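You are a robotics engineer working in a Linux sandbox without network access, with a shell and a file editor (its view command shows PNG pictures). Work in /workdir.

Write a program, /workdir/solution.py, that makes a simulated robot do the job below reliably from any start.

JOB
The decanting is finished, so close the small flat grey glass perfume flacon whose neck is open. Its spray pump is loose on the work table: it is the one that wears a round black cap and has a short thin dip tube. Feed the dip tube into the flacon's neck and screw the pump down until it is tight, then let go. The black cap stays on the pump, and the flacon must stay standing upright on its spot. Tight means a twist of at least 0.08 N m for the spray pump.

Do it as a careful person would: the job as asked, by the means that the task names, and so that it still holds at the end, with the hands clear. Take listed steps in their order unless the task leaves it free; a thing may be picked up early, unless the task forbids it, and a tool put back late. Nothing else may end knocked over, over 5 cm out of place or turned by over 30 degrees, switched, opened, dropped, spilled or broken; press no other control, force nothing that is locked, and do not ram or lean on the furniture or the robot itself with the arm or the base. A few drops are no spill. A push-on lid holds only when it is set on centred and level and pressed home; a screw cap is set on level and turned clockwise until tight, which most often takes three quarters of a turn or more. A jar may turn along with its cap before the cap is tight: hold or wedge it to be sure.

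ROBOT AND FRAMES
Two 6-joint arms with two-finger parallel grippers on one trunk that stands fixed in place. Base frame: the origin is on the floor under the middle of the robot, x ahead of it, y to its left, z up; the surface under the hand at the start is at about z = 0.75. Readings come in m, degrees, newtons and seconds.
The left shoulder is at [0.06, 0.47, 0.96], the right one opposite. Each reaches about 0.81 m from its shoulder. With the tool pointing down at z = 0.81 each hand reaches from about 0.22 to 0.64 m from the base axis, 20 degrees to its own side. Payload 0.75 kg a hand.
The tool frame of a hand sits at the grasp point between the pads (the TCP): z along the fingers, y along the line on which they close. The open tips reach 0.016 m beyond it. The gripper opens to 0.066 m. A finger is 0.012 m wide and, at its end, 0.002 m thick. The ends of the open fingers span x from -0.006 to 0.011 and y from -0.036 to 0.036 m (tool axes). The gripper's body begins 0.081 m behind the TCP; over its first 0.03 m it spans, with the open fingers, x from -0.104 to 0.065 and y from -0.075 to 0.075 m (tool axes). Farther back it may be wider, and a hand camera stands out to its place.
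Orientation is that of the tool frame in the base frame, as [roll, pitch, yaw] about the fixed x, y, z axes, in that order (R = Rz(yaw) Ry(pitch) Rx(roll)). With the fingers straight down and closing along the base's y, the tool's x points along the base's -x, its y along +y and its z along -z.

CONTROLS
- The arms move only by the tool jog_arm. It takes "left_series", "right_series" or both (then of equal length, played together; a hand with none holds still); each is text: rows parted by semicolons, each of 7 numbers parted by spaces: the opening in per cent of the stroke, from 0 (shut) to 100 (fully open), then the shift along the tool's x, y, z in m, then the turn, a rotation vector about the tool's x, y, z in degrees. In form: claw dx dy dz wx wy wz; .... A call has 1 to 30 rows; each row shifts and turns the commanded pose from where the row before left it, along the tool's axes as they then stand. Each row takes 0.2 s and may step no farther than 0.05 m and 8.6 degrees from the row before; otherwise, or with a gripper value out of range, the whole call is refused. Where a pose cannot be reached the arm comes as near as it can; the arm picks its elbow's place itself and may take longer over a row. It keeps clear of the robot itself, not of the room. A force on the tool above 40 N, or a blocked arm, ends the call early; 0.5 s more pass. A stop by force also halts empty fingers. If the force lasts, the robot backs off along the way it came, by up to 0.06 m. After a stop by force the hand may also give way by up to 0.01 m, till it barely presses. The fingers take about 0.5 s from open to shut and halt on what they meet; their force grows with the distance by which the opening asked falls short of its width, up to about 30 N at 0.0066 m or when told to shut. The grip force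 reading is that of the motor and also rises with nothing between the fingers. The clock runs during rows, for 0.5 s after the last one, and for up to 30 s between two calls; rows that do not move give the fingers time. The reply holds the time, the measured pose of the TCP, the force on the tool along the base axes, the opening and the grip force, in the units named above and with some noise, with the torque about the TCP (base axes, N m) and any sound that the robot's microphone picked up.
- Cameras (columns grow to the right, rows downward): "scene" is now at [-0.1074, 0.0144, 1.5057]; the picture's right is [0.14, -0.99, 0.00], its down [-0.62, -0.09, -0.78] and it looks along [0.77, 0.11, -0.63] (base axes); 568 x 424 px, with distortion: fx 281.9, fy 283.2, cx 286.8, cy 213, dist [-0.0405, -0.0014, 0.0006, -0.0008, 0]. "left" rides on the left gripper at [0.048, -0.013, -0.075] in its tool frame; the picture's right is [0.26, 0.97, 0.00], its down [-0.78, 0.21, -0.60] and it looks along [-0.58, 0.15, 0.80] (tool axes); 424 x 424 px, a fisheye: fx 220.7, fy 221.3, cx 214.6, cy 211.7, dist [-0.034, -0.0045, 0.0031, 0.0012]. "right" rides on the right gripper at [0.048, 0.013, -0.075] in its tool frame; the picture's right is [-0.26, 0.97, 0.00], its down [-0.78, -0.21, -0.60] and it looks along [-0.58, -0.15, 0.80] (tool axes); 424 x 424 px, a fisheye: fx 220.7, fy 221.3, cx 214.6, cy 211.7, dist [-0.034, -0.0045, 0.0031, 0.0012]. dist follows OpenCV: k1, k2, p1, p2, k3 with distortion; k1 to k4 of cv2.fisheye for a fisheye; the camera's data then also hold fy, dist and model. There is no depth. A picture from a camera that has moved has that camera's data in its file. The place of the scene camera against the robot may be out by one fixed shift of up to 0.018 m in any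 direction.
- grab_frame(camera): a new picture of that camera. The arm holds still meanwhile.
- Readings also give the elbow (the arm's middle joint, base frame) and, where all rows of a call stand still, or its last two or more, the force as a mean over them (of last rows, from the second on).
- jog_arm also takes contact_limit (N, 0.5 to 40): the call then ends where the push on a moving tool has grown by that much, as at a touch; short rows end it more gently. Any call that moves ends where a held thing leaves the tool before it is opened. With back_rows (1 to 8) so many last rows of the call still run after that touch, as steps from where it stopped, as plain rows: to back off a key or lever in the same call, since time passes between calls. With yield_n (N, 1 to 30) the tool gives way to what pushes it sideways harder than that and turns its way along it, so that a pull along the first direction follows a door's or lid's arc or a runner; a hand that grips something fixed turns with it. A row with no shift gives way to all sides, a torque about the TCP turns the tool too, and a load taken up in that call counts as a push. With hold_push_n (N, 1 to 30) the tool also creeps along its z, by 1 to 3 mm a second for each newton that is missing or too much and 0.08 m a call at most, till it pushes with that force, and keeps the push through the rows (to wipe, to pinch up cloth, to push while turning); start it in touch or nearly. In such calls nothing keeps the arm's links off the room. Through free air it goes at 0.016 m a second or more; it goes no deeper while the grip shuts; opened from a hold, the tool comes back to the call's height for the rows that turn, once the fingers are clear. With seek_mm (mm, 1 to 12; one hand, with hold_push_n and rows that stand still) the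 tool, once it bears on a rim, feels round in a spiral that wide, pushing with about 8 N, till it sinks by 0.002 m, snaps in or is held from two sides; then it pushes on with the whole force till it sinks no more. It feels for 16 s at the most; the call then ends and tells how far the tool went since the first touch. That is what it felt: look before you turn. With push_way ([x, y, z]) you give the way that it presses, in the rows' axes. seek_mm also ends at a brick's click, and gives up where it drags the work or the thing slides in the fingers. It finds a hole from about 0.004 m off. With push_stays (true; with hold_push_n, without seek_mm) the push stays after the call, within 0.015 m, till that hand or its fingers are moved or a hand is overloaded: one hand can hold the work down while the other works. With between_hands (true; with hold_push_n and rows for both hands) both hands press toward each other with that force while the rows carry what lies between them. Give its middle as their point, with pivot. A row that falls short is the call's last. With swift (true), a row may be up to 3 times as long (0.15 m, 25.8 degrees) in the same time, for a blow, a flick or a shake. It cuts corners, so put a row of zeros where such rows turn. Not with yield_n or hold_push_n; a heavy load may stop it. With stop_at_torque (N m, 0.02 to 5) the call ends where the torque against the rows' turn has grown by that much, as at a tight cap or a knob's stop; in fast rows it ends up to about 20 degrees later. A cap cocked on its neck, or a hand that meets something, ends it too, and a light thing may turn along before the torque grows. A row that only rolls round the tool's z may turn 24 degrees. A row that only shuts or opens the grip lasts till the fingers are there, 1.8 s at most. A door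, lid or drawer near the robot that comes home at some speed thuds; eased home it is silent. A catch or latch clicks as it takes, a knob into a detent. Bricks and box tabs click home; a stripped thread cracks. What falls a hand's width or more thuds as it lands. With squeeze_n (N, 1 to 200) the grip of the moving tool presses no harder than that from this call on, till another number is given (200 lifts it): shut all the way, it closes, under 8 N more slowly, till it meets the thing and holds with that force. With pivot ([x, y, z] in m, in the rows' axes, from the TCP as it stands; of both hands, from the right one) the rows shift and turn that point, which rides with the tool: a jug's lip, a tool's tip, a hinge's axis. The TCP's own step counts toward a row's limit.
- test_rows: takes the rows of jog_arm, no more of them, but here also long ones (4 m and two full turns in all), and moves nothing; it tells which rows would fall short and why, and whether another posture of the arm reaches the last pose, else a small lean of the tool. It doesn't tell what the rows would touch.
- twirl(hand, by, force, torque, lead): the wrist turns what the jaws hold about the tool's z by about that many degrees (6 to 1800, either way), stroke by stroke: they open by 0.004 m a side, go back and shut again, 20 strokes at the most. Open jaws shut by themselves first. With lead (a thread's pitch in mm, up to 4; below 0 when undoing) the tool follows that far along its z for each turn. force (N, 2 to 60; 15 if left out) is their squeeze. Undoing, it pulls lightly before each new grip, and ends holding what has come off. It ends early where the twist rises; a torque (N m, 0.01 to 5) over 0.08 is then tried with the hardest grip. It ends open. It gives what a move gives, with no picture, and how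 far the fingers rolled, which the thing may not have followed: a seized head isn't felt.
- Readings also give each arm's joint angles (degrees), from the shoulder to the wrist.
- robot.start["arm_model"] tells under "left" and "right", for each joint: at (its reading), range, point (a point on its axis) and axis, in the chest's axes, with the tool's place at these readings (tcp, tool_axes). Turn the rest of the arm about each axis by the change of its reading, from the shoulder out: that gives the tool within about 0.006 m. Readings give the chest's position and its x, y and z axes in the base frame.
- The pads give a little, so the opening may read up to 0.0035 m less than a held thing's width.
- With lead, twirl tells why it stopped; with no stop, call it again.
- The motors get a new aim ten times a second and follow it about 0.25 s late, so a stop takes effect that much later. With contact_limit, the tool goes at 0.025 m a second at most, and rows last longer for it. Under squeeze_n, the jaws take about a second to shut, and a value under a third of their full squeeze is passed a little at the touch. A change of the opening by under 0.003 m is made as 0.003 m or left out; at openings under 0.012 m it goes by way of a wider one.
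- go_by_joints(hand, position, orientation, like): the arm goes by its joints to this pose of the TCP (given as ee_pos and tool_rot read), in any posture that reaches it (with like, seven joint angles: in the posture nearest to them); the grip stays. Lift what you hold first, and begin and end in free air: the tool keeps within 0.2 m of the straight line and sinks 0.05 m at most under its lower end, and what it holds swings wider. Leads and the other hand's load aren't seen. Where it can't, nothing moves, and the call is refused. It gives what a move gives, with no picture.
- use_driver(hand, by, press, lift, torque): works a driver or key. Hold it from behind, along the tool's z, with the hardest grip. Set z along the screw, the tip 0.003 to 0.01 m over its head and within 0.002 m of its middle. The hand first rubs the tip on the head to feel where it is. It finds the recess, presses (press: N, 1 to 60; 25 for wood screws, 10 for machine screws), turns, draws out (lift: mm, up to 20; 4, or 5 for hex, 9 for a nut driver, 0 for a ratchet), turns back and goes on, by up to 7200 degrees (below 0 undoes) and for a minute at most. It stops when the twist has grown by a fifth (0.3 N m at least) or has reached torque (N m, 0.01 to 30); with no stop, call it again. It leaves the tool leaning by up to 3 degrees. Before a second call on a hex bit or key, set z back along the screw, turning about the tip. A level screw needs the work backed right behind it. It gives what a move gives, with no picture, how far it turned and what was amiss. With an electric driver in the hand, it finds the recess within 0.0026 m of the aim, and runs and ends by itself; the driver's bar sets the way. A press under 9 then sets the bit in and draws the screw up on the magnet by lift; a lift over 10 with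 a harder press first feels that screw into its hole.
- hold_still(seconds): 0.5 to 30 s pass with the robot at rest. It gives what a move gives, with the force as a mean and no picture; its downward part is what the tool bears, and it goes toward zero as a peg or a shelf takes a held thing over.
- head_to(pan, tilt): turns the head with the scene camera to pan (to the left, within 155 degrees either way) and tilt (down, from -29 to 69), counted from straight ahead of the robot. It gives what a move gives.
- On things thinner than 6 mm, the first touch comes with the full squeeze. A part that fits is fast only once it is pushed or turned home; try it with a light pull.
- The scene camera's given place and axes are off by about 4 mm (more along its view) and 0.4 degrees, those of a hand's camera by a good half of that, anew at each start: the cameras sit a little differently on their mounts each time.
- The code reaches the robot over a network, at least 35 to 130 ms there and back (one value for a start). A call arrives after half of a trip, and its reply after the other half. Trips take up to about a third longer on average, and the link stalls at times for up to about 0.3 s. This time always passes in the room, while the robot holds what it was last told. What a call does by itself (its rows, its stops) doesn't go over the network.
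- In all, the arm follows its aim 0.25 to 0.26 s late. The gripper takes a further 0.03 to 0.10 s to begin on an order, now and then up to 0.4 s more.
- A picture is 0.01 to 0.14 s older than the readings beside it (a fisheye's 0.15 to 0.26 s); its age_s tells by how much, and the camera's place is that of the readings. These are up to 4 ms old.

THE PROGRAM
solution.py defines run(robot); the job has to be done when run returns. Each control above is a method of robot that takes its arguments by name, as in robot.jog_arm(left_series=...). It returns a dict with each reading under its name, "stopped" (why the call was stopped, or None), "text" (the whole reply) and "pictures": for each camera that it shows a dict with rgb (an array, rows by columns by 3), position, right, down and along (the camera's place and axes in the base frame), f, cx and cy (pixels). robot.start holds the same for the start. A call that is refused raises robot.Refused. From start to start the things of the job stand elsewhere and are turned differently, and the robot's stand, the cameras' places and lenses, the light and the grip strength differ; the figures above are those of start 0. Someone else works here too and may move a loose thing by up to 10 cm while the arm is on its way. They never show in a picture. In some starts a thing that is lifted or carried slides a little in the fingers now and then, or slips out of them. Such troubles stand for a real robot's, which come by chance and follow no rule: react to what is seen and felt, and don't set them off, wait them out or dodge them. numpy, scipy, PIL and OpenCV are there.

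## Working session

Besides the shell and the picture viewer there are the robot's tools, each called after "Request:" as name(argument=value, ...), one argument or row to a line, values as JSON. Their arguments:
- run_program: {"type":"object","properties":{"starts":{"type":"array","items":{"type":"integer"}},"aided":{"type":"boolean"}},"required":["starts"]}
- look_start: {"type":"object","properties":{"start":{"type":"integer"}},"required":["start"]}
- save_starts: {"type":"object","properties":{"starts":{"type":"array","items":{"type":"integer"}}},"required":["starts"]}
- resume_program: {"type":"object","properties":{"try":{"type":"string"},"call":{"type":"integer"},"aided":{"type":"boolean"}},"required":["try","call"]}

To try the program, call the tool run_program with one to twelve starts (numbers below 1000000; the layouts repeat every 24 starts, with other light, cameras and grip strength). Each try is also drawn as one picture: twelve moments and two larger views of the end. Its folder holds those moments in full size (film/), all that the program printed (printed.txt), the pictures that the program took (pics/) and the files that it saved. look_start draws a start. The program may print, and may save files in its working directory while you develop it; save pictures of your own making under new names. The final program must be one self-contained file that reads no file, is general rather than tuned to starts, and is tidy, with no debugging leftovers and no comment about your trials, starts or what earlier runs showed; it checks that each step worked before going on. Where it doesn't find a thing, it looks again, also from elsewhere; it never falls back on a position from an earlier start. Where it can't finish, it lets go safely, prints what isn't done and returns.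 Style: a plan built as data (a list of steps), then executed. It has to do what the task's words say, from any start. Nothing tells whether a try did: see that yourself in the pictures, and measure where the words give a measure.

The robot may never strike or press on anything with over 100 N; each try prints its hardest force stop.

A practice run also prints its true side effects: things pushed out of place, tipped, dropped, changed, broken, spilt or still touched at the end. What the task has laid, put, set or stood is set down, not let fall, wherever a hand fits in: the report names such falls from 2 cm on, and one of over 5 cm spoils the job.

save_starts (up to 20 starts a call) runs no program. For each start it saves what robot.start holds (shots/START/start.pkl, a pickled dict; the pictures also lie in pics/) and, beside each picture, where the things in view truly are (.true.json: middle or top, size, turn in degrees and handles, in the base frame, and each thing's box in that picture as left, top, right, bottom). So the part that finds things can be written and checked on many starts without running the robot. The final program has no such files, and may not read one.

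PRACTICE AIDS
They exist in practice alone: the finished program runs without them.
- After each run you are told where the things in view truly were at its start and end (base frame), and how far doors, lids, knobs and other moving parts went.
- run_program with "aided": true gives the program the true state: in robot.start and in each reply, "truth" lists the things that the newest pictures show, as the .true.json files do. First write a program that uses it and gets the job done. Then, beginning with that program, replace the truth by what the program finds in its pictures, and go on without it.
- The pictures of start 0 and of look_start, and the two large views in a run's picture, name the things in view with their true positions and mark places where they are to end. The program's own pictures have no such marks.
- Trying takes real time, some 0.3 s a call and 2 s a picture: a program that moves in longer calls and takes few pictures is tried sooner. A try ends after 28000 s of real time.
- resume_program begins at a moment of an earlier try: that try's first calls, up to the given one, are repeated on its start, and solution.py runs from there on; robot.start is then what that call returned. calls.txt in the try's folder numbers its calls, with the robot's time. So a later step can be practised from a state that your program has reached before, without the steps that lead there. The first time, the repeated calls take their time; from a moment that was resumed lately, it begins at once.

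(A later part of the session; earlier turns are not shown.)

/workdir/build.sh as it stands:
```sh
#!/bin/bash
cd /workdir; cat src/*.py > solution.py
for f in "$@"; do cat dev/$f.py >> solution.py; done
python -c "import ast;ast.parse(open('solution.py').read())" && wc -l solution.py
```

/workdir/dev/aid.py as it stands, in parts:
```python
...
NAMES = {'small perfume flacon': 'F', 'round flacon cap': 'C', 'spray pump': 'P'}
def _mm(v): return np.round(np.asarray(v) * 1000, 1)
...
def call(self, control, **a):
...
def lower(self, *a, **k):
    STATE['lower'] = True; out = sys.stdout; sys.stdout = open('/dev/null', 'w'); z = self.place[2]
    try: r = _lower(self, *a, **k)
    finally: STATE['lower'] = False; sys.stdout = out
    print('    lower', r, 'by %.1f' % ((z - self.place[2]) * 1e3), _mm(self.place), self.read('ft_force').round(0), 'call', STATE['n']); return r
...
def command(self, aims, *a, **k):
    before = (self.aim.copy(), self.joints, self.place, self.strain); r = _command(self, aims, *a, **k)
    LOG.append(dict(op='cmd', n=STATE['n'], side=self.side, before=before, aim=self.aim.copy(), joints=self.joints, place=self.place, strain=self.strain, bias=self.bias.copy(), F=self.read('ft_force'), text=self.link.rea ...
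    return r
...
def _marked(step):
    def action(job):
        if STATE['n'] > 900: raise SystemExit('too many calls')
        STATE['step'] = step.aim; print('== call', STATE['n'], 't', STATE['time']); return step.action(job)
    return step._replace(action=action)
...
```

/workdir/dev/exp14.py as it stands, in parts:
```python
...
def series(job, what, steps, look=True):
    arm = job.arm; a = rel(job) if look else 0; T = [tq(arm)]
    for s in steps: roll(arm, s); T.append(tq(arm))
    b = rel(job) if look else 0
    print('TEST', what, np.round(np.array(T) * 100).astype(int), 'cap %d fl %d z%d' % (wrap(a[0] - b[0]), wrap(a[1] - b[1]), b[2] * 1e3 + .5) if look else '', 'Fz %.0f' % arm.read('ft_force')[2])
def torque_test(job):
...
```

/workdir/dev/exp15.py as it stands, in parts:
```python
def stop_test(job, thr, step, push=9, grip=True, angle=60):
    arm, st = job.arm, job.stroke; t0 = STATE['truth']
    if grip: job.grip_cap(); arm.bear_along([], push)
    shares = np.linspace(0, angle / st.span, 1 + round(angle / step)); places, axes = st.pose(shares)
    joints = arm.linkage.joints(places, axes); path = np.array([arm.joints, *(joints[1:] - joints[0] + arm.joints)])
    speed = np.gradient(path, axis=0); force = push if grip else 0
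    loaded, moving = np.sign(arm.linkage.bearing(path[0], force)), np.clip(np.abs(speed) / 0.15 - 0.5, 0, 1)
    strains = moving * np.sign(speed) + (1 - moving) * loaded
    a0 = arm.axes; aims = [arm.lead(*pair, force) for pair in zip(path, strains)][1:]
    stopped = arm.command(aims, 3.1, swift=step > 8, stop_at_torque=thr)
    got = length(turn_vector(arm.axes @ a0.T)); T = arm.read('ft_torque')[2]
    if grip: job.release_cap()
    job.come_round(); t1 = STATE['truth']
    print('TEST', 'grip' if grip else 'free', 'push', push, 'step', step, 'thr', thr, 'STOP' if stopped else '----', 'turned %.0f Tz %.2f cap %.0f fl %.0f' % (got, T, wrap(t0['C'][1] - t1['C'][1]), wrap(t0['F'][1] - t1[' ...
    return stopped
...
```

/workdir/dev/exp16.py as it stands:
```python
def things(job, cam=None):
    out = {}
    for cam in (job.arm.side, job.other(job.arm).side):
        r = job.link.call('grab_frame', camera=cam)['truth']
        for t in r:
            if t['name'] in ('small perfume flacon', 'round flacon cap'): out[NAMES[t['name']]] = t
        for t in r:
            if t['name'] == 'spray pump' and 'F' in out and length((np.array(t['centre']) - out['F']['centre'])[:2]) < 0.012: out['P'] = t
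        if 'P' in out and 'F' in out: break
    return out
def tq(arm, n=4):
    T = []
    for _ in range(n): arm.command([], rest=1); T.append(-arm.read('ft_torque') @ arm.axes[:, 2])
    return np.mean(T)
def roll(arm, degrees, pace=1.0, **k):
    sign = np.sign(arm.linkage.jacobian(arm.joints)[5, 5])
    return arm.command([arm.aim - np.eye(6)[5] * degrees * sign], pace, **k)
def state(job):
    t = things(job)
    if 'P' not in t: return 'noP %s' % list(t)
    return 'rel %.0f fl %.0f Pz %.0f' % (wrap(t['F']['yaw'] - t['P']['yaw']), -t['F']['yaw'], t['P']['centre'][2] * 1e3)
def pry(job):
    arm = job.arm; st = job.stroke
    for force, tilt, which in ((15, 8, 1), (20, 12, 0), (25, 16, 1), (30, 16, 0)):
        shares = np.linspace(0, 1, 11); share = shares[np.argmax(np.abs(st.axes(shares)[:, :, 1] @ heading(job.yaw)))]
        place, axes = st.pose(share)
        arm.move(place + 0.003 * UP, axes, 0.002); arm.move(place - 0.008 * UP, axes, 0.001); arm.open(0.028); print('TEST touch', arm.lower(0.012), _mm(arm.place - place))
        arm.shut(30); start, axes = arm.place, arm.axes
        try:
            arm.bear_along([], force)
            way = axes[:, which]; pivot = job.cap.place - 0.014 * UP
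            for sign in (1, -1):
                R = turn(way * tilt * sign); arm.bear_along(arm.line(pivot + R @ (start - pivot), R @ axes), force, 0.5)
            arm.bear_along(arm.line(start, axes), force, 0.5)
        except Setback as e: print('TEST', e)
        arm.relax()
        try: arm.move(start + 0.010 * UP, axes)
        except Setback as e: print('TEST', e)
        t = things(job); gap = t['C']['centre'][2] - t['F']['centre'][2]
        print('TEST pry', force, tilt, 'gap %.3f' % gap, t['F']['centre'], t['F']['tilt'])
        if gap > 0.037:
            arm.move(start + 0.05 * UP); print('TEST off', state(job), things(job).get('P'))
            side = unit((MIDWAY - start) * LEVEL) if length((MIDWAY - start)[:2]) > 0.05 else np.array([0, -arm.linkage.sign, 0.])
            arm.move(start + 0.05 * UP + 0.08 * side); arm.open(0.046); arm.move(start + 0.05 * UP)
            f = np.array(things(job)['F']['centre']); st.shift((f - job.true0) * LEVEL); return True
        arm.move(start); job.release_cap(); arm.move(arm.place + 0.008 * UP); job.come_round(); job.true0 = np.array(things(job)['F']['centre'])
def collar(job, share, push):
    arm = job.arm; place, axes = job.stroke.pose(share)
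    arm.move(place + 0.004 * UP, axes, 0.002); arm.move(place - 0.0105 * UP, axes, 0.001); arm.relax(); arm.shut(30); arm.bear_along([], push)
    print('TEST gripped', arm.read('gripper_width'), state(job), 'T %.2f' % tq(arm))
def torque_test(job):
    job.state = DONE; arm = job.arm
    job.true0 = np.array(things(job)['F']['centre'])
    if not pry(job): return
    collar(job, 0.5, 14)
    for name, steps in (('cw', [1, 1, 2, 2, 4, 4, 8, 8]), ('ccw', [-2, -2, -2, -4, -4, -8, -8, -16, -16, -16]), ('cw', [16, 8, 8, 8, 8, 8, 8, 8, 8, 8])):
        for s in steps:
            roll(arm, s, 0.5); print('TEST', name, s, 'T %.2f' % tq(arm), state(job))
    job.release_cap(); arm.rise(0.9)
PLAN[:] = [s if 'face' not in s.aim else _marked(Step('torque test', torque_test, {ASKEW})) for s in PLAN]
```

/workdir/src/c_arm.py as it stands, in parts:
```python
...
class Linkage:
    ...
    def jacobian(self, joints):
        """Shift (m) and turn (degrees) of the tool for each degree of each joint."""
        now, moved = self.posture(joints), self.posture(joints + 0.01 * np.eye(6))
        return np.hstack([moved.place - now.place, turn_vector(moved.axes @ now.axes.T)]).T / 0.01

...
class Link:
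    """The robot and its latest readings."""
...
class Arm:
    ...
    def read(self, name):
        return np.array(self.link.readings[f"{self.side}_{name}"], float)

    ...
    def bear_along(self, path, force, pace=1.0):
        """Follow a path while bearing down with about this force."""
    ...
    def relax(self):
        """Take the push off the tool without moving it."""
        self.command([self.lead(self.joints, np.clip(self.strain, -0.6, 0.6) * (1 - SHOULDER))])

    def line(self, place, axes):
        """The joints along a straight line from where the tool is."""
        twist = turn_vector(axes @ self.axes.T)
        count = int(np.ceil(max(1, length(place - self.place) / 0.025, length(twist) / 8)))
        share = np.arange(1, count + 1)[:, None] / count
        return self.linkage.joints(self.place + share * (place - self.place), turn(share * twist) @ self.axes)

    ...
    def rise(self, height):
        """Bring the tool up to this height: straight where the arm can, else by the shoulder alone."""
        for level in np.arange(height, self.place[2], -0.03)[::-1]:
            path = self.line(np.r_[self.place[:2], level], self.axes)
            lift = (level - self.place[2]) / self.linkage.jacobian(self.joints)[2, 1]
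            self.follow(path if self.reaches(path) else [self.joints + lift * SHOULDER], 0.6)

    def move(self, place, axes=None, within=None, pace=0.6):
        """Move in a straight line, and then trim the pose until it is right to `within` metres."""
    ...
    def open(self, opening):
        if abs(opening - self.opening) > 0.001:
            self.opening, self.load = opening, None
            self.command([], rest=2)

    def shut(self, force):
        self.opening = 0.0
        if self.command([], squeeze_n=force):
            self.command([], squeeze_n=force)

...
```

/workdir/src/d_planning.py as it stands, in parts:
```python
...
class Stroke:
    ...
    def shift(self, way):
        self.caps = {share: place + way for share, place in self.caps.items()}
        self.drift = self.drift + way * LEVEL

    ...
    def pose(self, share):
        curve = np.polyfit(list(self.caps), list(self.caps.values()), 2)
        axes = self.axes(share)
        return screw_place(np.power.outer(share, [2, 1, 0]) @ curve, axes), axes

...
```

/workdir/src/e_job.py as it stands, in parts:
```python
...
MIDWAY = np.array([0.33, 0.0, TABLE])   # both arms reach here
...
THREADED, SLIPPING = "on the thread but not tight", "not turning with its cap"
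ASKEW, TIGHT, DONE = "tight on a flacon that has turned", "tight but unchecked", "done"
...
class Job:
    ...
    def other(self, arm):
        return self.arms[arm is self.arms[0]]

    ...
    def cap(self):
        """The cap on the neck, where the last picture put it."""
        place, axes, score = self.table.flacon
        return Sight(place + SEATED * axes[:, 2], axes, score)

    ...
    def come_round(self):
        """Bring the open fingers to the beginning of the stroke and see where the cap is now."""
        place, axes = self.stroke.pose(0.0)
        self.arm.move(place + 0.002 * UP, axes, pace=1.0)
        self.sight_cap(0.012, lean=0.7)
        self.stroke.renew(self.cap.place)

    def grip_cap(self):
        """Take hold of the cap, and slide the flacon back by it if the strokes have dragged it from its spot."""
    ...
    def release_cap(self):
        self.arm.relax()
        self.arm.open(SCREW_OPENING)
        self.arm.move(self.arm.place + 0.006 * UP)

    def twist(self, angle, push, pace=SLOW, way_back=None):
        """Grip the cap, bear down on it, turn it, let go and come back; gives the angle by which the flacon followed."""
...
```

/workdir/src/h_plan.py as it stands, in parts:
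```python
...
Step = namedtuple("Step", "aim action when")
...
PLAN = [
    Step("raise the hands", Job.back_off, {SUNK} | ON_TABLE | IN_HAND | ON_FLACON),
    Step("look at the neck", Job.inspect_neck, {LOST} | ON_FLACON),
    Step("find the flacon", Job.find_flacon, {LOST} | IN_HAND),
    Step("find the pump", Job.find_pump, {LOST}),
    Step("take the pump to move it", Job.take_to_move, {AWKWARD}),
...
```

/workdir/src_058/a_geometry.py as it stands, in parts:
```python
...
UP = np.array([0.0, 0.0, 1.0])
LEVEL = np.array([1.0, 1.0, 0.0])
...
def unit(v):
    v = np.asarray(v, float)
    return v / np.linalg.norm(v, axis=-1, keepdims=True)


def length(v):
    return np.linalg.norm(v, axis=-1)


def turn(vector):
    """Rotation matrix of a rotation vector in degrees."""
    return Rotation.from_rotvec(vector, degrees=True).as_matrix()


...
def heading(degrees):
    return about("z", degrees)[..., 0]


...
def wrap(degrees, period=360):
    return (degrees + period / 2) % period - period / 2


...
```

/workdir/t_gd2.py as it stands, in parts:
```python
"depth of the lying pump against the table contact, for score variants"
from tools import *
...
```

```bash
cd /workdir; python - <<'EOF'
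s=open('dev/exp16.py').read()
s=s.replace("print('TEST touch', arm.lower(0.012), _mm(arm.place - place))","print('TEST touch', arm.lower(0.012), _mm(arm.place - place)); job.touch = (arm.place - place)[2]; job.share = share")
a=s.index('def collar(')
new='''def collar(job, share, push):
    arm = job.arm; place, axes = job.stroke.pose(share)
    arm.move(place + 0.004 * UP, axes, 0.002); arm.move(place + (job.touch + 0.0045) * UP, axes, 0.001); arm.relax(); arm.shut(30); arm.relax()
    arm.open(0.03); arm.shut(30); arm.bear_along([], push)
    print('TEST gripped', arm.read('gripper_width'), state(job), 'T %.2f' % tq(arm))
def rel_now(job):
    t = things(job); return wrap(t['F']['yaw'] - t['P']['yaw']), -t['F']['yaw']
def torque_test(job):
    job.state = DONE; arm = job.arm
    job.true0 = np.array(things(job)['F']['centre'])
    if not pry(job): return
    rel0, _ = rel_now(job)
    collar(job, np.clip(job.share, 0.25, 0.75), 24)
    for name, steps in (('ccw', [-1, -2, -3, -4, -6, -8, -8]), ('cw', [4, 4, 3] + [2] * 14), ('ccw', [-1, -2, -3, -4, -6, -8])):
        rows = []
        for s in steps:
            roll(arm, s, 0.5); T = tq(arm, 5); rel, fl = rel_now(job); rows.append('%+.0f:%.0f(%.0f)' % (wrap(rel - rel0), T * 100, fl))
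        print('TEST', name, ' '.join(rows))
    job.release_cap(); arm.rise(0.9)
PLAN[:] = [s if 'face' not in s.aim else _marked(Step('torque test', torque_test, {ASKEW})) for s in PLAN]
'''
open('dev/exp16.py','w').write(s[:a]+new)
open('dev/slowonly.py','w').write('''
def _slow(job): job.twist(56, job.push); job.state = ASKEW
PLAN[:] = [s if 'tighten' not in s.aim else _marked(Step('slow only', _slow, {THREADED})) for s in PLAN]
''')
EOF
./build.sh aid exp16 slowonly
```

```text
1937 solution.py
```

Request:
run_program(
  starts=[68,69,70],
  aided=true,
)

```text
start 68: the program ran to its end; ended at 631 s after 558 calls; force stops 0; side effects: flacon grey overcap was pushed out of place; flacon grey overcap came off; picture: runs/064_start68/film.png
truly, at the start (base frame, m): small perfume flacon middle [0.494, -0.136, 0.776], turned -18.0 degrees; toner cap middle [0.601, -0.314, 0.918], turned 178.0 degrees; toner bottle middle [0.601, -0.314, 0.835], turned 178.0 degrees; round flacon cap middle [0.474, -0.03, 0.76], turned -114.0 degrees; test tube middle [0.6, 0.067, 0.832], turned 90.0 degrees; test tube middle [0.602, 0.092, 0.832], turned 90.0 degrees; test tube middle [0.598, 0.042, 0.832], turned 90.0 degrees; test tube middle [0.603, 0.117, 0.832], turned 90.0 degrees; test tube middle [0.596, 0.017, 0.832], turned 90.0 degrees; sample cap middle [0.633, -0.289, 0.815], turned 90.0 degrees; flacon cap middle [0.579, -0.229, 0.764], turned 93.0 degrees; square sample cap middle [0.632, 0.115, 0.838], turned 98.0 degrees; wide sample cap middle [0.627, 0.04, 0.82], turned 90.0 degrees; white-capped sample tube middle [0.633, -0.289, 0.781], turned 90.0 degrees; test tube rack middle [0.613, 0.054, 0.786], turned 86.0 degrees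; yellow-capped sample tube middle [0.642, -0.311, 0.781], turned 90.0 degrees
truly, at the end (base frame, m): small perfume flacon middle [0.503, -0.129, 0.776], turned -57.0 degrees; grey flacon button middle [0.503, -0.129, 0.814], slid to -0.0 (shut 0.0, open 0.003); spray pump middle [0.503, -0.129, 0.784], turned -114.0 degrees; round flacon cap middle [0.424, -0.072, 0.761], turned 30.0 degrees; flacon cap middle [0.583, -0.121, 0.764], turned 84.0 degrees; flacon cap middle [0.579, -0.229, 0.764], turned 93.0 degrees; dropper cap middle [0.646, -0.051, 0.806], turned 125.0 degrees; test tube middle [0.596, 0.017, 0.832], turned 90.0 degrees; black perfume flacon middle [0.636, -0.127, 0.764], turned 84.0 degrees; dropper bottle middle [0.646, -0.051, 0.785], turned 125.0 degrees; green perfume flacon middle [0.631, -0.226, 0.764], turned 93.0 degrees; test tube middle [0.598, 0.042, 0.832], turned 90.0 degrees; toner bottle middle [0.601, -0.314, 0.835], turned 178.0 degrees; sample cap middle [0.633, -0.289, 0.815], turned 90.0 degrees; dropper cap middle [0.666, -0.016, 0.804], turned 120.0 degrees; wide sample cap middle [0.627, 0.04, 0.82], turned 90.0 degrees
truly, parts that move: silver button slides from 0 (shut) to 3 (open) mm: -0 at the start, -0 to -0 on the way, -0 at the end; grey flacon button slides from 0 (shut) to 3 (open) mm: -0 at the start, -0 to -0 on the way, -0 at the end
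done: the pump is tight on the flacon

start 69: the program ran to its end; ended at 508 s after 489 calls; force stops 0; side effects: flacon grey overcap was pushed out of place; flacon grey overcap came off; picture: runs/064_start69/film.png
truly, at the start (base frame, m): small perfume flacon middle [0.333, -0.023, 0.776], turned -29.0 degrees; toner cap middle [0.601, -0.264, 0.918], turned 178.0 degrees; spray pump middle [0.451, 0.03, 0.76], turned -114.0 degrees; round flacon cap middle [0.474, 0.02, 0.76], turned -114.0 degrees; flacon cap middle [0.579, -0.179, 0.764], turned 93.0 degrees; toner bottle middle [0.601, -0.264, 0.835], turned 178.0 degrees; flacon cap middle [0.583, -0.071, 0.764], turned 84.0 degrees; sample cap middle [0.633, -0.239, 0.815], turned 90.0 degrees; sample cap middle [0.642, -0.261, 0.814], turned 90.0 degrees; test tube middle [0.596, 0.067, 0.832], turned 90.0 degrees; green perfume flacon middle [0.631, -0.176, 0.764], turned 93.0 degrees; white-capped sample tube middle [0.633, -0.239, 0.781], turned 90.0 degrees; dropper cap middle [0.646, -0.001, 0.806], turned 125.0 degrees; wide sample cap middle [0.658, -0.26, 0.813], turned 90.0 degrees; black perfume flacon middle [0.636, -0.077, 0.764], turned 84.0 degrees; test tube middle [0.598, 0.092, 0.832], turned 90.0 degrees
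truly, at the end (base frame, m): small perfume flacon middle [0.347, -0.028, 0.776], turned -60.0 degrees; grey flacon button middle [0.347, -0.028, 0.814], slid to -0.0 (shut 0.0, open 0.003); spray pump middle [0.347, -0.028, 0.784], turned 18.0 degrees; round flacon cap middle [0.332, -0.1, 0.764], turned 124.0 degrees; test tube middle [0.596, 0.067, 0.832], turned 90.0 degrees; flacon cap middle [0.583, -0.071, 0.764], turned 84.0 degrees; test tube middle [0.598, 0.092, 0.832], turned 90.0 degrees; test tube middle [0.6, 0.117, 0.832], turned 90.0 degrees; large storage basket middle [0.476, 0.482, 0.83], turned 89.0 degrees; test tube middle [0.602, 0.142, 0.832], turned 90.0 degrees; dropper cap middle [0.646, -0.001, 0.806], turned 125.0 degrees; test tube rack middle [0.613, 0.104, 0.786], turned 86.0 degrees; flacon cap middle [0.579, -0.179, 0.764], turned 93.0 degrees; test tube middle [0.603, 0.167, 0.832], turned 90.0 degrees; dropper bottle middle [0.646, -0.001, 0.785], turned 125.0 degrees; black perfume flacon middle [0.636, -0.077, 0.764], turned 84.0 degrees
truly, parts that move: grey flacon button slides from 0 (shut) to 3 (open) mm: -0 at the start, -0 to -0 on the way, -0 at the end
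done: the pump is tight on the flacon

start 70: the program ran to its end; ended at 626 s after 557 calls; force stops 0; side effects: flacon grey overcap was pushed out of place; flacon grey overcap came off; picture: runs/064_start70/film.png
truly, at the start (base frame, m): small perfume flacon middle [0.34, 0.069, 0.776], turned 49.0 degrees; test tube middle [0.603, 0.167, 0.832], turned 90.0 degrees; test tube middle [0.602, 0.142, 0.832], turned 90.0 degrees; square sample cap middle [0.632, 0.165, 0.838], turned 98.0 degrees; test tube middle [0.6, 0.117, 0.832], turned 90.0 degrees; square sample cap middle [0.631, 0.14, 0.842], turned 86.0 degrees; test tube middle [0.598, 0.092, 0.832], turned 90.0 degrees; slim glass vial middle [0.63, 0.346, 0.819], turned 88.0 degrees; test tube middle [0.596, 0.067, 0.832], turned 90.0 degrees; slim glass vial middle [0.631, 0.364, 0.819], turned 88.0 degrees; large storage basket middle [0.476, 0.482, 0.83], turned 89.0 degrees; spray pump middle [0.451, 0.03, 0.76], turned -114.0 degrees; round flacon cap middle [0.474, 0.02, 0.76], turned -114.0 degrees; white wiping cloth middle [0.475, 0.42, 0.754], its own corners [[0.538, 0.363, 0.754], [0.521, 0.492, 0.754], [0.412, 0.477, 0.754], [0.43, 0.348, 0.755]], 100% lying open; yellow-capped sample vial middle [0.631, 0.14, 0.798], turned 86.0 degrees; slim glass vial middle [0.633, 0.383, 0.819], turned 88.0 degrees
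truly, at the end (base frame, m): small perfume flacon middle [0.338, 0.065, 0.776], turned 9.0 degrees; grey flacon button middle [0.338, 0.065, 0.814], slid to -0.0 (shut 0.0, open 0.003); spray pump middle [0.338, 0.065, 0.784], turned -13.0 degrees; round flacon cap middle [0.324, -0.004, 0.764], turned 55.0 degrees; test tube middle [0.6, 0.117, 0.832], turned 90.0 degrees; test tube middle [0.602, 0.142, 0.832], turned 90.0 degrees; test tube middle [0.603, 0.167, 0.832], turned 90.0 degrees; test tube rack middle [0.613, 0.104, 0.786], turned 86.0 degrees; square sample cap middle [0.631, 0.14, 0.842], turned 86.0 degrees; flacon cap middle [0.583, -0.071, 0.764], turned 84.0 degrees; square sample cap middle [0.632, 0.165, 0.838], turned 98.0 degrees; yellow-capped sample vial middle [0.631, 0.14, 0.798], turned 86.0 degrees; red-capped sample vial middle [0.632, 0.165, 0.796], turned 98.0 degrees; dropper cap middle [0.666, 0.034, 0.804], turned 120.0 degrees; lettered box lid middle [0.472, -0.504, 0.778], turned 91.0 degrees; toner cap middle [0.601, -0.264, 0.918], turned 178.0 degrees
truly, parts that move: grey flacon button slides from 0 (shut) to 3 (open) mm: -0 at the start, -0 to -0 on the way, -0 at the end
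done: the pump is tight on the flacon
```

```bash
cd /workdir; for s in 68 69 70; do echo == $s; grep -E "TEST|twist|TEXT" runs/064_start$s/debug.txt | cut -c1-270; done; ./build.sh aid exp16
```

```text
== 68
  [41] TEXT stopped in row 6 (left hand): the held thing left the tool; the commanded pose is now the measured one
    twist followed 8 spun 8 turned 0 [120   9]
    twist followed 7 spun 16 turned 0 [120   9]
    twist followed 4 spun 20 turned 113 [120   9]
    twist followed 3 spun 23 turned 229 [120   9]
    twist followed 5 spun 27 turned 346 [84.5  9. ]
    twist followed 11 spun 38 turned 425 [56  9]
TEST touch True [ 0.4  0.6 -9.5]
  [318] TEXT heard: pop
TEST pry 15 8 gap 0.039 [0.496, -0.133, 0.776] 0
TEST off rel 78 fl 58 Pz 784 {'name': 'spray pump', 'centre': [0.496, -0.133, 0.784], 'size': [0.013, 0.013, 0.044], 'yaw': -136.0, 'tilt': 0, 'foot_top_z': [0.761, 0.806]}
TEST gripped 0.0124 rel 78 fl 57 Pz 785 T -0.04
TEST ccw +0:-22(56) -1:-9(55) -3:-21(54) -5:-27(53) -9:-21(51) -20:-22(50) -30:-34(49)
TEST cw -29:-8(50) -27:1(51) -25:0(52) -24:-10(53) -23:3(54) -22:3(55) -21:2(56) -19:3(56) -18:4(57) -16:6(57) -16:9(58) -13:-0(58) -13:17(59) -12:5(60) -11:24(61) -9:23(61) -9:26(62)
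TEST ccw -9:1(62) -9:4(61) -9:-7(59) -10:-10(58) -15:3(57) -22:3(56)
== 69
    twist followed 15 spun 15 turned 0 [150   9]
    twist followed -10 spun 6 turned 0 [150   9]
    twist followed 9 spun 14 turned 160 [150   9]
    twist followed 4 spun 19 turned 301 [128.9   9. ]
    twist followed 0 spun 19 turned 426 [56  9]
TEST touch True [ 2.7 -0.2 -5.1]
  [244] TEXT heard: pop
TEST pry 15 8 gap 0.041 [0.335, -0.021, 0.776] 0
TEST off rel -66 fl 51 Pz 784 {'name': 'spray pump', 'centre': [0.335, -0.021, 0.784], 'size': [0.013, 0.013, 0.044], 'yaw': 15.0, 'tilt': 0, 'foot_top_z': [0.761, 0.806]}
TEST gripped 0.0126 rel -66 fl 52 Pz 784 T -0.01
TEST ccw +1:1(52) +0:-3(53) +0:-9(52) +0:-10(51) -2:-11(50) -8:-7(49) -16:-6(49)
TEST cw -13:6(49) -11:10(50) -10:8(51) -8:8(51) -9:9(53) -7:8(53) -6:9(54) -6:9(55) -6:9(57) -5:10(58) -5:10(59) -4:9(60) -3:10(61) -3:9(63) -2:8(64) -2:9(66) -1:10(67)
TEST ccw -1:-7(67) -2:-13(66) -2:-12(64) -4:-14(63) -6:-14(61) -13:-12(61)
== 70
    twist followed -0 spun -0 turned 0 [150   9]
    twist followed -1 spun -1 turned 0 [150   9]
    twist followed 11 spun 10 turned 151 [150   9]
    twist followed 14 spun 24 turned 290 [140.2   9. ]
    twist followed 7 spun 31 turned 416 [56  9]
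TEST touch True [  1.2   0.1 -13. ]
TEST pry 15 8 gap 0.032 [0.343, 0.066, 0.786] 0
TEST touch True [  1.   -0.2 -11.9]
  [285] TEXT heard: pop
  [286] TEXT heard: snap
TEST pry 20 12 gap 0.033 [0.343, 0.072, 0.784] 1
TEST touch True [  1.1   0.  -13.8]
  [311] TEXT heard: pop
TEST pry 25 16 gap 0.038 [0.349, 0.073, 0.777] 4
TEST off rel 22 fl -11 Pz 784 {'name': 'spray pump', 'centre': [0.348, 0.071, 0.784], 'size': [0.013, 0.013, 0.044], 'yaw': -11.0, 'tilt': 0, 'foot_top_z': [0.761, 0.806]}
TEST gripped 0.0126 rel 22 fl -11 Pz 783 T 0.00
TEST ccw +0:-8(-11) +0:2(-11) +0:-10(-12) +0:-12(-12) +0:-15(-13) -3:-16(-14) -10:-11(-15)
TEST cw -9:10(-14) -7:12(-14) -5:13(-13) -5:17(-12) -4:10(-11) -4:15(-10) -3:16(-9) -3:16(-8) -2:10(-7) -1:16(-6) -1:11(-5) +0:14(-4) +0:10(-3) +1:15(-2) +1:16(-0) +1:15(1) +1:12(2)
TEST ccw +1:-4(2) +1:-10(1) +2:-16(-0) +2:-15(-1) +0:-13(-2) +0:-8(-8)
1934 solution.py
```

```bash
cd /workdir; cat > dev/exp17.py <<'EOF'

HEARD = []
_call2 = Link.call
def call2(self, control, **a):
    r = _call2(self, control, **a)
    for l in r.get('text', '').split('\n'):
        if l.startswith('heard'):
            if not HEARD: print('TEST keys', [k for k in r if not k.startswith(('left', 'right'))], r.get('heard'))
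            HEARD.extend(l[6:].replace(',', ' ').split())
    return r
Link.call = call2
def things(job, cam=None):
    out = {}
    for cam in (job.arm.side, job.other(job.arm).side):
        r = job.link.call('grab_frame', camera=cam)['truth']
        for t in r:
            if t['name'] in ('small perfume flacon', 'round flacon cap'): out[NAMES[t['name']]] = t
        for t in r:
            if t['name'] == 'spray pump' and 'F' in out and length((np.array(t['centre']) - out['F']['centre'])[:2]) < 0.012: out['P'] = t
        if 'P' in out and 'F' in out: break
    return out
def off(): return [h for h in ['snap'] + HEARD if h in ('pop', 'snap')][-1] == 'pop'
def peek(job, what):
    arm = job.arm; st = job.stroke
    for force, tilt, which in ((15, 8, 1), (15, 12, 1), (20, 12, 0), (20, 16, 1), (25, 16, 0)):
        shares = np.linspace(0, 1, 11); share = shares[np.argmax(np.abs(st.axes(shares)[:, :, 1] @ heading(job.yaw)))]
        place, axes = st.pose(share)
        arm.move(place + 0.003 * UP, axes, 0.002); arm.move(place - 0.004 * UP, axes, 0.001); arm.open(0.028); arm.lower(0.016)
        arm.shut(30); start, axes = arm.place, arm.axes
        try:
            arm.bear_along([], force)
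            way = axes[:, which]; pivot = job.cap.place - 0.014 * UP
            for sign in (1, -1):
                R = turn(way * tilt * sign); arm.bear_along(arm.line(pivot + R @ (start - pivot), R @ axes), force, 0.5)
                if off(): break
        except Setback as e: print('TEST', e)
        arm.relax(); arm.move(start + 0.004 * UP, axes)
        if off():
            arm.move(start + 0.035 * UP, axes); t = things(job)
            print('TEST', what, 'rel %.0f' % wrap(t['F']['yaw'] - t['P']['yaw']) if 'P' in t else 'noP', 'fl', t['F']['yaw'], t['F']['centre'], 'cap tilt', t['C']['tilt'])
            e = (np.array(t['F']['centre']) - t['C']['centre']) * LEVEL
            arm.move(start + 0.026 * UP + e, axes, 0.001); arm.move(start + 0.008 * UP + e, axes, 0.001); arm.lower(0.012); job.release_cap(); arm.move(arm.place + 0.008 * UP); job.come_round()
            for f in (15, 22, 30):
                if not off(): break
                job.grip_cap(); arm.bear_along([], f); job.release_cap(); job.come_round()
            if off(): print('TEST no snap'); raise SystemExit
            return
        arm.move(start); job.release_cap(); arm.move(arm.place + 0.008 * UP); job.come_round()
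    print('TEST', what, 'no pop')
def fast(job, angle, step, push, thr=None):
    arm, st = job.arm, job.stroke; t0 = STATE['truth']; angle = min(angle, st.span)
    job.grip_cap(); arm.bear_along([], push)
    shares = np.linspace(0, angle / st.span, 1 + int(np.ceil(angle / step))); places, axes = st.pose(shares)
    joints = arm.linkage.joints(places + np.outer(shares, st.pull), axes); path = joints[1:] - joints[0] + arm.joints
    arm.bear_along(path, push, 3.1 if step > 8 else 1.0); F = arm.read('ft_force')
    job.release_cap(); job.come_round(); t1 = STATE['truth']
    print('TEST    fast', angle, step, push, 'cap %.0f fl %.0f' % ((t0['C'][1] - t1['C'][1]) % 360, wrap(t0['F'][1] - t1['F'][1])), 'moved', _mm(t1['F'][0] - t0['F'][0])[:2], 'Fz %.0f' % F[2], 'POP' if off() else '')
def variants(job):
    job.state = DONE
    job.twist(100, 12); peek(job, 'slow')
    fast(job, 56, 14, 9); peek(job, 'quick 14/9')
    fast(job, 96, 24, 16); peek(job, 'quick 24/16')
    fast(job, 120, 24, 24); fast(job, 120, 24, 24); peek(job, 'quick 2x 24/24')
    job.arm.rise(0.9)
PLAN[:] = [s if 'tighten' not in s.aim else _marked(Step('variants', variants, {THREADED})) for s in PLAN]
EOF
./build.sh aid exp17
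```

```text
1932 solution.py
```

Request:
run_program(
  starts=[69,70,72],
  aided=true,
)

```text
start 69: the program ran to its end; ended at 384 s after 276 calls; force stops 0; side effects: flacon grey overcap came off; flacon grey overcap is still touched; picture: runs/065_start69/film.png
truly, at the start (base frame, m): small perfume flacon middle [0.333, -0.023, 0.776], turned -29.0 degrees; toner cap middle [0.601, -0.264, 0.918], turned 178.0 degrees; spray pump middle [0.451, 0.03, 0.76], turned -114.0 degrees; round flacon cap middle [0.474, 0.02, 0.76], turned -114.0 degrees; flacon cap middle [0.579, -0.179, 0.764], turned 93.0 degrees; toner bottle middle [0.601, -0.264, 0.835], turned 178.0 degrees; flacon cap middle [0.583, -0.071, 0.764], turned 84.0 degrees; sample cap middle [0.633, -0.239, 0.815], turned 90.0 degrees; sample cap middle [0.642, -0.261, 0.814], turned 90.0 degrees; test tube middle [0.596, 0.067, 0.832], turned 90.0 degrees; green perfume flacon middle [0.631, -0.176, 0.764], turned 93.0 degrees; white-capped sample tube middle [0.633, -0.239, 0.781], turned 90.0 degrees; dropper cap middle [0.646, -0.001, 0.806], turned 125.0 degrees; wide sample cap middle [0.658, -0.26, 0.813], turned 90.0 degrees; black perfume flacon middle [0.636, -0.077, 0.764], turned 84.0 degrees; test tube middle [0.598, 0.092, 0.832], turned 90.0 degrees
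truly, at the end (base frame, m): small perfume flacon middle [0.337, -0.017, 0.777], turned -58.0 degrees; round flacon cap middle [0.336, -0.016, 0.83], turned 81.0 degrees; spray pump middle [0.338, -0.016, 0.784], turned 8.0 degrees; flacon cap middle [0.583, -0.071, 0.764], turned 84.0 degrees; test tube middle [0.596, 0.067, 0.832], turned 90.0 degrees; test tube middle [0.598, 0.092, 0.832], turned 90.0 degrees; test tube middle [0.6, 0.117, 0.832], turned 90.0 degrees; flacon cap middle [0.579, -0.179, 0.764], turned 93.0 degrees; test tube rack middle [0.613, 0.104, 0.786], turned 86.0 degrees; test tube middle [0.602, 0.142, 0.832], turned 90.0 degrees; wide sample cap middle [0.627, 0.09, 0.82], turned 90.0 degrees; dropper cap middle [0.646, -0.001, 0.806], turned 125.0 degrees; large storage basket middle [0.476, 0.482, 0.83], turned 89.0 degrees; dropper bottle middle [0.646, -0.001, 0.785], turned 125.0 degrees; black perfume flacon middle [0.636, -0.077, 0.764], turned 84.0 degrees; test tube middle [0.603, 0.167, 0.832], turned 90.0 degrees
truly, parts that move: grey flacon button slides from 0 (shut) to 3 (open) mm: -0 at the start, -0 to 3 on the way, 3 at the end
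done: the pump is tight on the flacon

start 70: the program ran to its end; ended at 565 s after 426 calls; force stops 0; side effects: none; picture: runs/065_start70/film.png
truly, at the start (base frame, m): small perfume flacon middle [0.34, 0.069, 0.776], turned 49.0 degrees; test tube middle [0.603, 0.167, 0.832], turned 90.0 degrees; test tube middle [0.602, 0.142, 0.832], turned 90.0 degrees; square sample cap middle [0.632, 0.165, 0.838], turned 98.0 degrees; test tube middle [0.6, 0.117, 0.832], turned 90.0 degrees; square sample cap middle [0.631, 0.14, 0.842], turned 86.0 degrees; test tube middle [0.598, 0.092, 0.832], turned 90.0 degrees; slim glass vial middle [0.63, 0.346, 0.819], turned 88.0 degrees; test tube middle [0.596, 0.067, 0.832], turned 90.0 degrees; slim glass vial middle [0.631, 0.364, 0.819], turned 88.0 degrees; large storage basket middle [0.476, 0.482, 0.83], turned 89.0 degrees; spray pump middle [0.451, 0.03, 0.76], turned -114.0 degrees; round flacon cap middle [0.474, 0.02, 0.76], turned -114.0 degrees; white wiping cloth middle [0.475, 0.42, 0.754], its own corners [[0.538, 0.363, 0.754], [0.521, 0.492, 0.754], [0.412, 0.477, 0.754], [0.43, 0.348, 0.755]], 100% lying open; yellow-capped sample vial middle [0.631, 0.14, 0.798], turned 86.0 degrees; slim glass vial middle [0.633, 0.383, 0.819], turned 88.0 degrees
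truly, at the end (base frame, m): small perfume flacon middle [0.338, 0.073, 0.776], turned -25.0 degrees; round flacon cap middle [0.338, 0.073, 0.81], turned -24.0 degrees; test tube middle [0.596, 0.067, 0.832], turned 90.0 degrees; test tube middle [0.598, 0.092, 0.832], turned 90.0 degrees; test tube middle [0.6, 0.117, 0.832], turned 90.0 degrees; test tube middle [0.602, 0.142, 0.832], turned 90.0 degrees; test tube rack middle [0.613, 0.104, 0.786], turned 86.0 degrees; test tube middle [0.603, 0.167, 0.832], turned 90.0 degrees; wide sample cap middle [0.627, 0.09, 0.82], turned 90.0 degrees; flacon cap middle [0.583, -0.071, 0.764], turned 84.0 degrees; gold-capped sample vial middle [0.627, 0.09, 0.787], turned 90.0 degrees; square sample cap middle [0.631, 0.14, 0.842], turned 86.0 degrees; yellow-capped sample vial middle [0.631, 0.14, 0.798], turned 86.0 degrees; square sample cap middle [0.632, 0.165, 0.838], turned 98.0 degrees; red-capped sample vial middle [0.632, 0.165, 0.796], turned 98.0 degrees; dropper cap middle [0.646, -0.001, 0.806], turned 125.0 degrees
truly, parts that move: grey flacon button slides from 0 (shut) to 3 (open) mm: -0 at the start, -0 to -0 on the way, -0 at the end
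SystemExit

start 72: the program ran to its end; ended at 353 s after 267 calls; force stops 0; side effects: flacon grey button was changed; flacon grey overcap came off; flacon grey button is still touched; flacon grey overcap is still touched; picture: runs/065_start72/film.png
truly, at the start (base frame, m): small perfume flacon middle [0.462, -0.038, 0.776], turned -108.0 degrees; round flacon cap middle [0.524, -0.03, 0.76], turned -114.0 degrees; test tube middle [0.653, 0.117, 0.832], turned 90.0 degrees; test tube middle [0.652, 0.092, 0.832], turned 90.0 degrees; test tube middle [0.65, 0.067, 0.832], turned 90.0 degrees; test tube middle [0.648, 0.042, 0.832], turned 90.0 degrees; test tube middle [0.646, 0.017, 0.832], turned 90.0 degrees; toner cap middle [0.651, -0.314, 0.918], turned 178.0 degrees; white wiping cloth middle [0.525, 0.37, 0.754], its own corners [[0.588, 0.313, 0.754], [0.571, 0.442, 0.754], [0.462, 0.427, 0.754], [0.48, 0.298, 0.755]], 100% lying open; large storage basket middle [0.526, 0.432, 0.83], turned 89.0 degrees; flacon cap middle [0.633, -0.121, 0.764], turned 84.0 degrees; test tube rack middle [0.663, 0.054, 0.786], turned 86.0 degrees; flacon cap middle [0.629, -0.229, 0.764], turned 93.0 degrees; toner bottle middle [0.651, -0.314, 0.835], turned 178.0 degrees; slim glass vial middle [0.68, 0.296, 0.819], turned 88.0 degrees; dropper cap middle [0.696, -0.051, 0.806], turned 125.0 degrees
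truly, at the end (base frame, m): small perfume flacon middle [0.461, -0.049, 0.776], turned -161.0 degrees; round flacon cap middle [0.465, -0.045, 0.83], turned -44.0 degrees; grey flacon button middle [0.461, -0.049, 0.811], slid to 0.003 (shut 0.0, open 0.003); spray pump middle [0.461, -0.049, 0.784], turned -135.0 degrees; test tube middle [0.646, 0.017, 0.832], turned 90.0 degrees; flacon cap middle [0.633, -0.121, 0.764], turned 84.0 degrees; test tube middle [0.648, 0.042, 0.832], turned 90.0 degrees; test tube middle [0.65, 0.067, 0.832], turned 90.0 degrees; test tube rack middle [0.663, 0.054, 0.786], turned 86.0 degrees; test tube middle [0.652, 0.092, 0.832], turned 90.0 degrees; dropper cap middle [0.696, -0.051, 0.806], turned 125.0 degrees; dropper bottle middle [0.696, -0.051, 0.785], turned 125.0 degrees; test tube middle [0.653, 0.117, 0.832], turned 90.0 degrees; black perfume flacon middle [0.686, -0.127, 0.764], turned 84.0 degrees; dropper cap middle [0.716, -0.016, 0.804], turned 120.0 degrees; flacon cap middle [0.629, -0.229, 0.764], turned 93.0 degrees
truly, parts that move: silver button slides from 0 (shut) to 3 (open) mm: -0 at the start, -0 to -0 on the way, -0 at the end; grey flacon button slides from 0 (shut) to 3 (open) mm: -0 at the start, -0 to 3 on the way, 3 at the end
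done: the pump is tight on the flacon
```

```bash
cd /workdir; for s in 69 70 72; do echo == $s; grep -E "TEST|twist|TEXT|setback" runs/065_start$s/debug.txt | cut -c1-170; done; sed -n '/TEST slow/,$p' runs/065_start69/debug.txt | cut -c1-170 | head -14
```

```text
== 69
    twist followed 13 spun 13 turned 0 [150   9]
    twist followed -9 spun 3 turned 0 [150   9]
    twist followed 13 spun 16 turned 159 [150   9]
    twist followed 4 spun 20 turned 297 [133.3   9. ]
    twist followed 2 spun 22 turned 426 [100  12]
  [266] TEXT heard: pop
TEST keys ['stopped', 'text', 'time', 'chest position', 'chest axes', 'head pan, tilt', 'heard', 'truth', 'pictures'] pop
TEST slow rel -66 fl -58.0 [0.335, -0.018, 0.776] cap tilt 1
  [276] TEXT heard: click
setback: something holds the right arm back
== 70
    twist followed 0 spun 0 turned 0 [150   9]
    twist followed 2 spun 2 turned 0 [150   9]
    twist followed 5 spun 7 turned 148 [150   9]
    twist followed 18 spun 25 turned 293 [137.1   9. ]
    twist followed 8 spun 33 turned 412 [100  12]
  [267] TEXT heard: pop
TEST keys ['stopped', 'text', 'time', 'chest position', 'chest axes', 'head pan, tilt', 'heard', 'truth', 'pictures'] pop
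TEST slow rel 24 fl 19.0 [0.343, 0.075, 0.776] cap tilt 2
  [330] TEXT heard: snap
TEST    fast 56 14 9 cap 56 fl 43 moved [-4. -5.] Fz 6 
  [365] TEXT heard: pop
TEST quick 14/9 rel 24 fl -25.0 [0.337, 0.073, 0.776] cap tilt 2
TEST no snap
    if off(): print('TEST no snap'); raise SystemExit
== 72
    twist followed 3 spun 3 turned 0 [120   9]
    twist followed 6 spun 9 turned 0 [120   9]
    twist followed 6 spun 14 turned 114 [120   9]
    twist followed 21 spun 35 turned 228 [120   9]
    twist followed 10 spun 45 turned 328 [102.2   9. ]
    twist followed 1 spun 46 turned 420 [100  12]
  [257] TEXT heard: pop
TEST keys ['stopped', 'text', 'time', 'chest position', 'chest axes', 'head pan, tilt', 'heard', 'truth', 'pictures'] pop
TEST slow rel -26 fl -161.0 [0.461, -0.05, 0.776] cap tilt 3
  [267] TEXT heard: click
setback: something holds the right arm back
TEST slow rel -66 fl -58.0 [0.335, -0.018, 0.776] cap tilt 1
    move right to [332.7 -15.1 837.1] miss [0.5 0.2 0.6] F [2. 2. 4.] call 275
  [276] TEXT heard: click
setback: something holds the right arm back
done: the pump is tight on the flacon
```

```bash
cd /workdir; python - <<'EOF'
s=open('dev/exp17.py').read()
a=s.index("            e = (np.array(t['F']"); b=s.index("        arm.move(start); job.release_cap(); arm.move(arm.place + 0.008 * UP); job.come_round()\n    print('TEST', what, 'no pop')")
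s=s[:a]+'''            job.rel0 = wrap(t['F']['yaw'] - t['P']['yaw']); job.touch = min((start - place)[2], -0.012); job.share = share
            side = unit((MIDWAY - start) * LEVEL) if length((MIDWAY - start)[:2]) > 0.05 else np.array([0, -arm.linkage.sign, 0.])
            arm.move(start + 0.05 * UP); arm.move(start + 0.05 * UP + 0.08 * side); arm.open(0.046); arm.move(start + 0.05 * UP)
            st.shift((np.array(t['F']['centre']) - f0) * LEVEL); return True
'''+s[b:]
s=s.replace("        shares = np.linspace(0, 1, 11); share","        f0 = STATE['truth']['F'][0]; shares = np.linspace(0, 1, 11); share")
a=s.index('def variants(job)')
s=s[:a]+'''def tq(arm, n=5):
    T = []
    for _ in range(n): arm.command([], rest=1); T.append(-arm.read('ft_torque') @ arm.axes[:, 2])
    return np.mean(T)
def roll(arm, degrees, step=4, **k):
    sign = np.sign(arm.linkage.jacobian(arm.joints)[5, 5]); n = int(np.ceil(abs(degrees) / step))
    return arm.command([arm.aim - np.eye(6)[5] * degrees * sign * i / n for i in range(1, n + 1)], 1.0, **k)
def now(job):
    t = things(job); return '%+.0f(fl%.0f)' % (wrap(t['F']['yaw'] - t['P']['yaw'] - job.rel0), -t['F']['yaw'])
def collar(job, push):
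    arm = job.arm; place, axes = job.stroke.pose(np.clip(job.share, 0.3, 0.7))
    arm.move(place + 0.004 * UP, axes, 0.002); arm.move(place + (job.touch + 0.003) * UP, axes, 0.001); arm.relax(); arm.shut(30); arm.relax()
    arm.open(0.03); arm.shut(30); z = arm.place[2]; arm.bear_along([], push)
    print('TEST gripped', arm.read('gripper_width'), 'lean %.0f' % np.degrees(np.arccos(-arm.axes[2, 2])), now(job), 'sank', _mm(z - arm.place[2]))
    return z
def gauge(job):
    arm = job.arm; z = collar(job, 18)
    rows = []
    for s in (-2, -2, -3, -4, -6, -10, -10, -10): roll(arm, s); rows.append('%.0f@%s' % (100 * tq(arm), now(job)))
    print('TEST loosen', *rows)
    for push in (4, 10, 18):
        arm.relax(); arm.bear_along([], push); rows = []
        for s in (5, 3, -5, -3, 5, 3, -5, -3): roll(arm, s); rows.append('%.0f' % (100 * tq(arm, 4)))
        print('TEST running push', push, *rows, now(job), 'sank', _mm(z - arm.place[2]), 'Fz %.0f' % arm.read('ft_force')[2])
    rows = []
    for s in (10, 6, 4, 4, 4) + (3,) * 10: roll(arm, s, 2); rows.append('%.0f@%s' % (100 * tq(arm), now(job)))
    print('TEST tighten', *rows, 'sank', _mm(z - arm.place[2]))
    job.release_cap()
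def variants(job):
    job.state = DONE
    fast(job, 120, 24, 20); fast(job, 120, 24, 24)
    if peek(job, 'quick 2x 24/24'): gauge(job)
    job.arm.rise(0.9)
PLAN[:] = [s if 'tighten' not in s.aim else _marked(Step('variants', variants, {THREADED})) for s in PLAN]
'''
open('dev/exp18.py','w').write(s)
EOF
./build.sh aid exp18
```

```text
1955 solution.py
```

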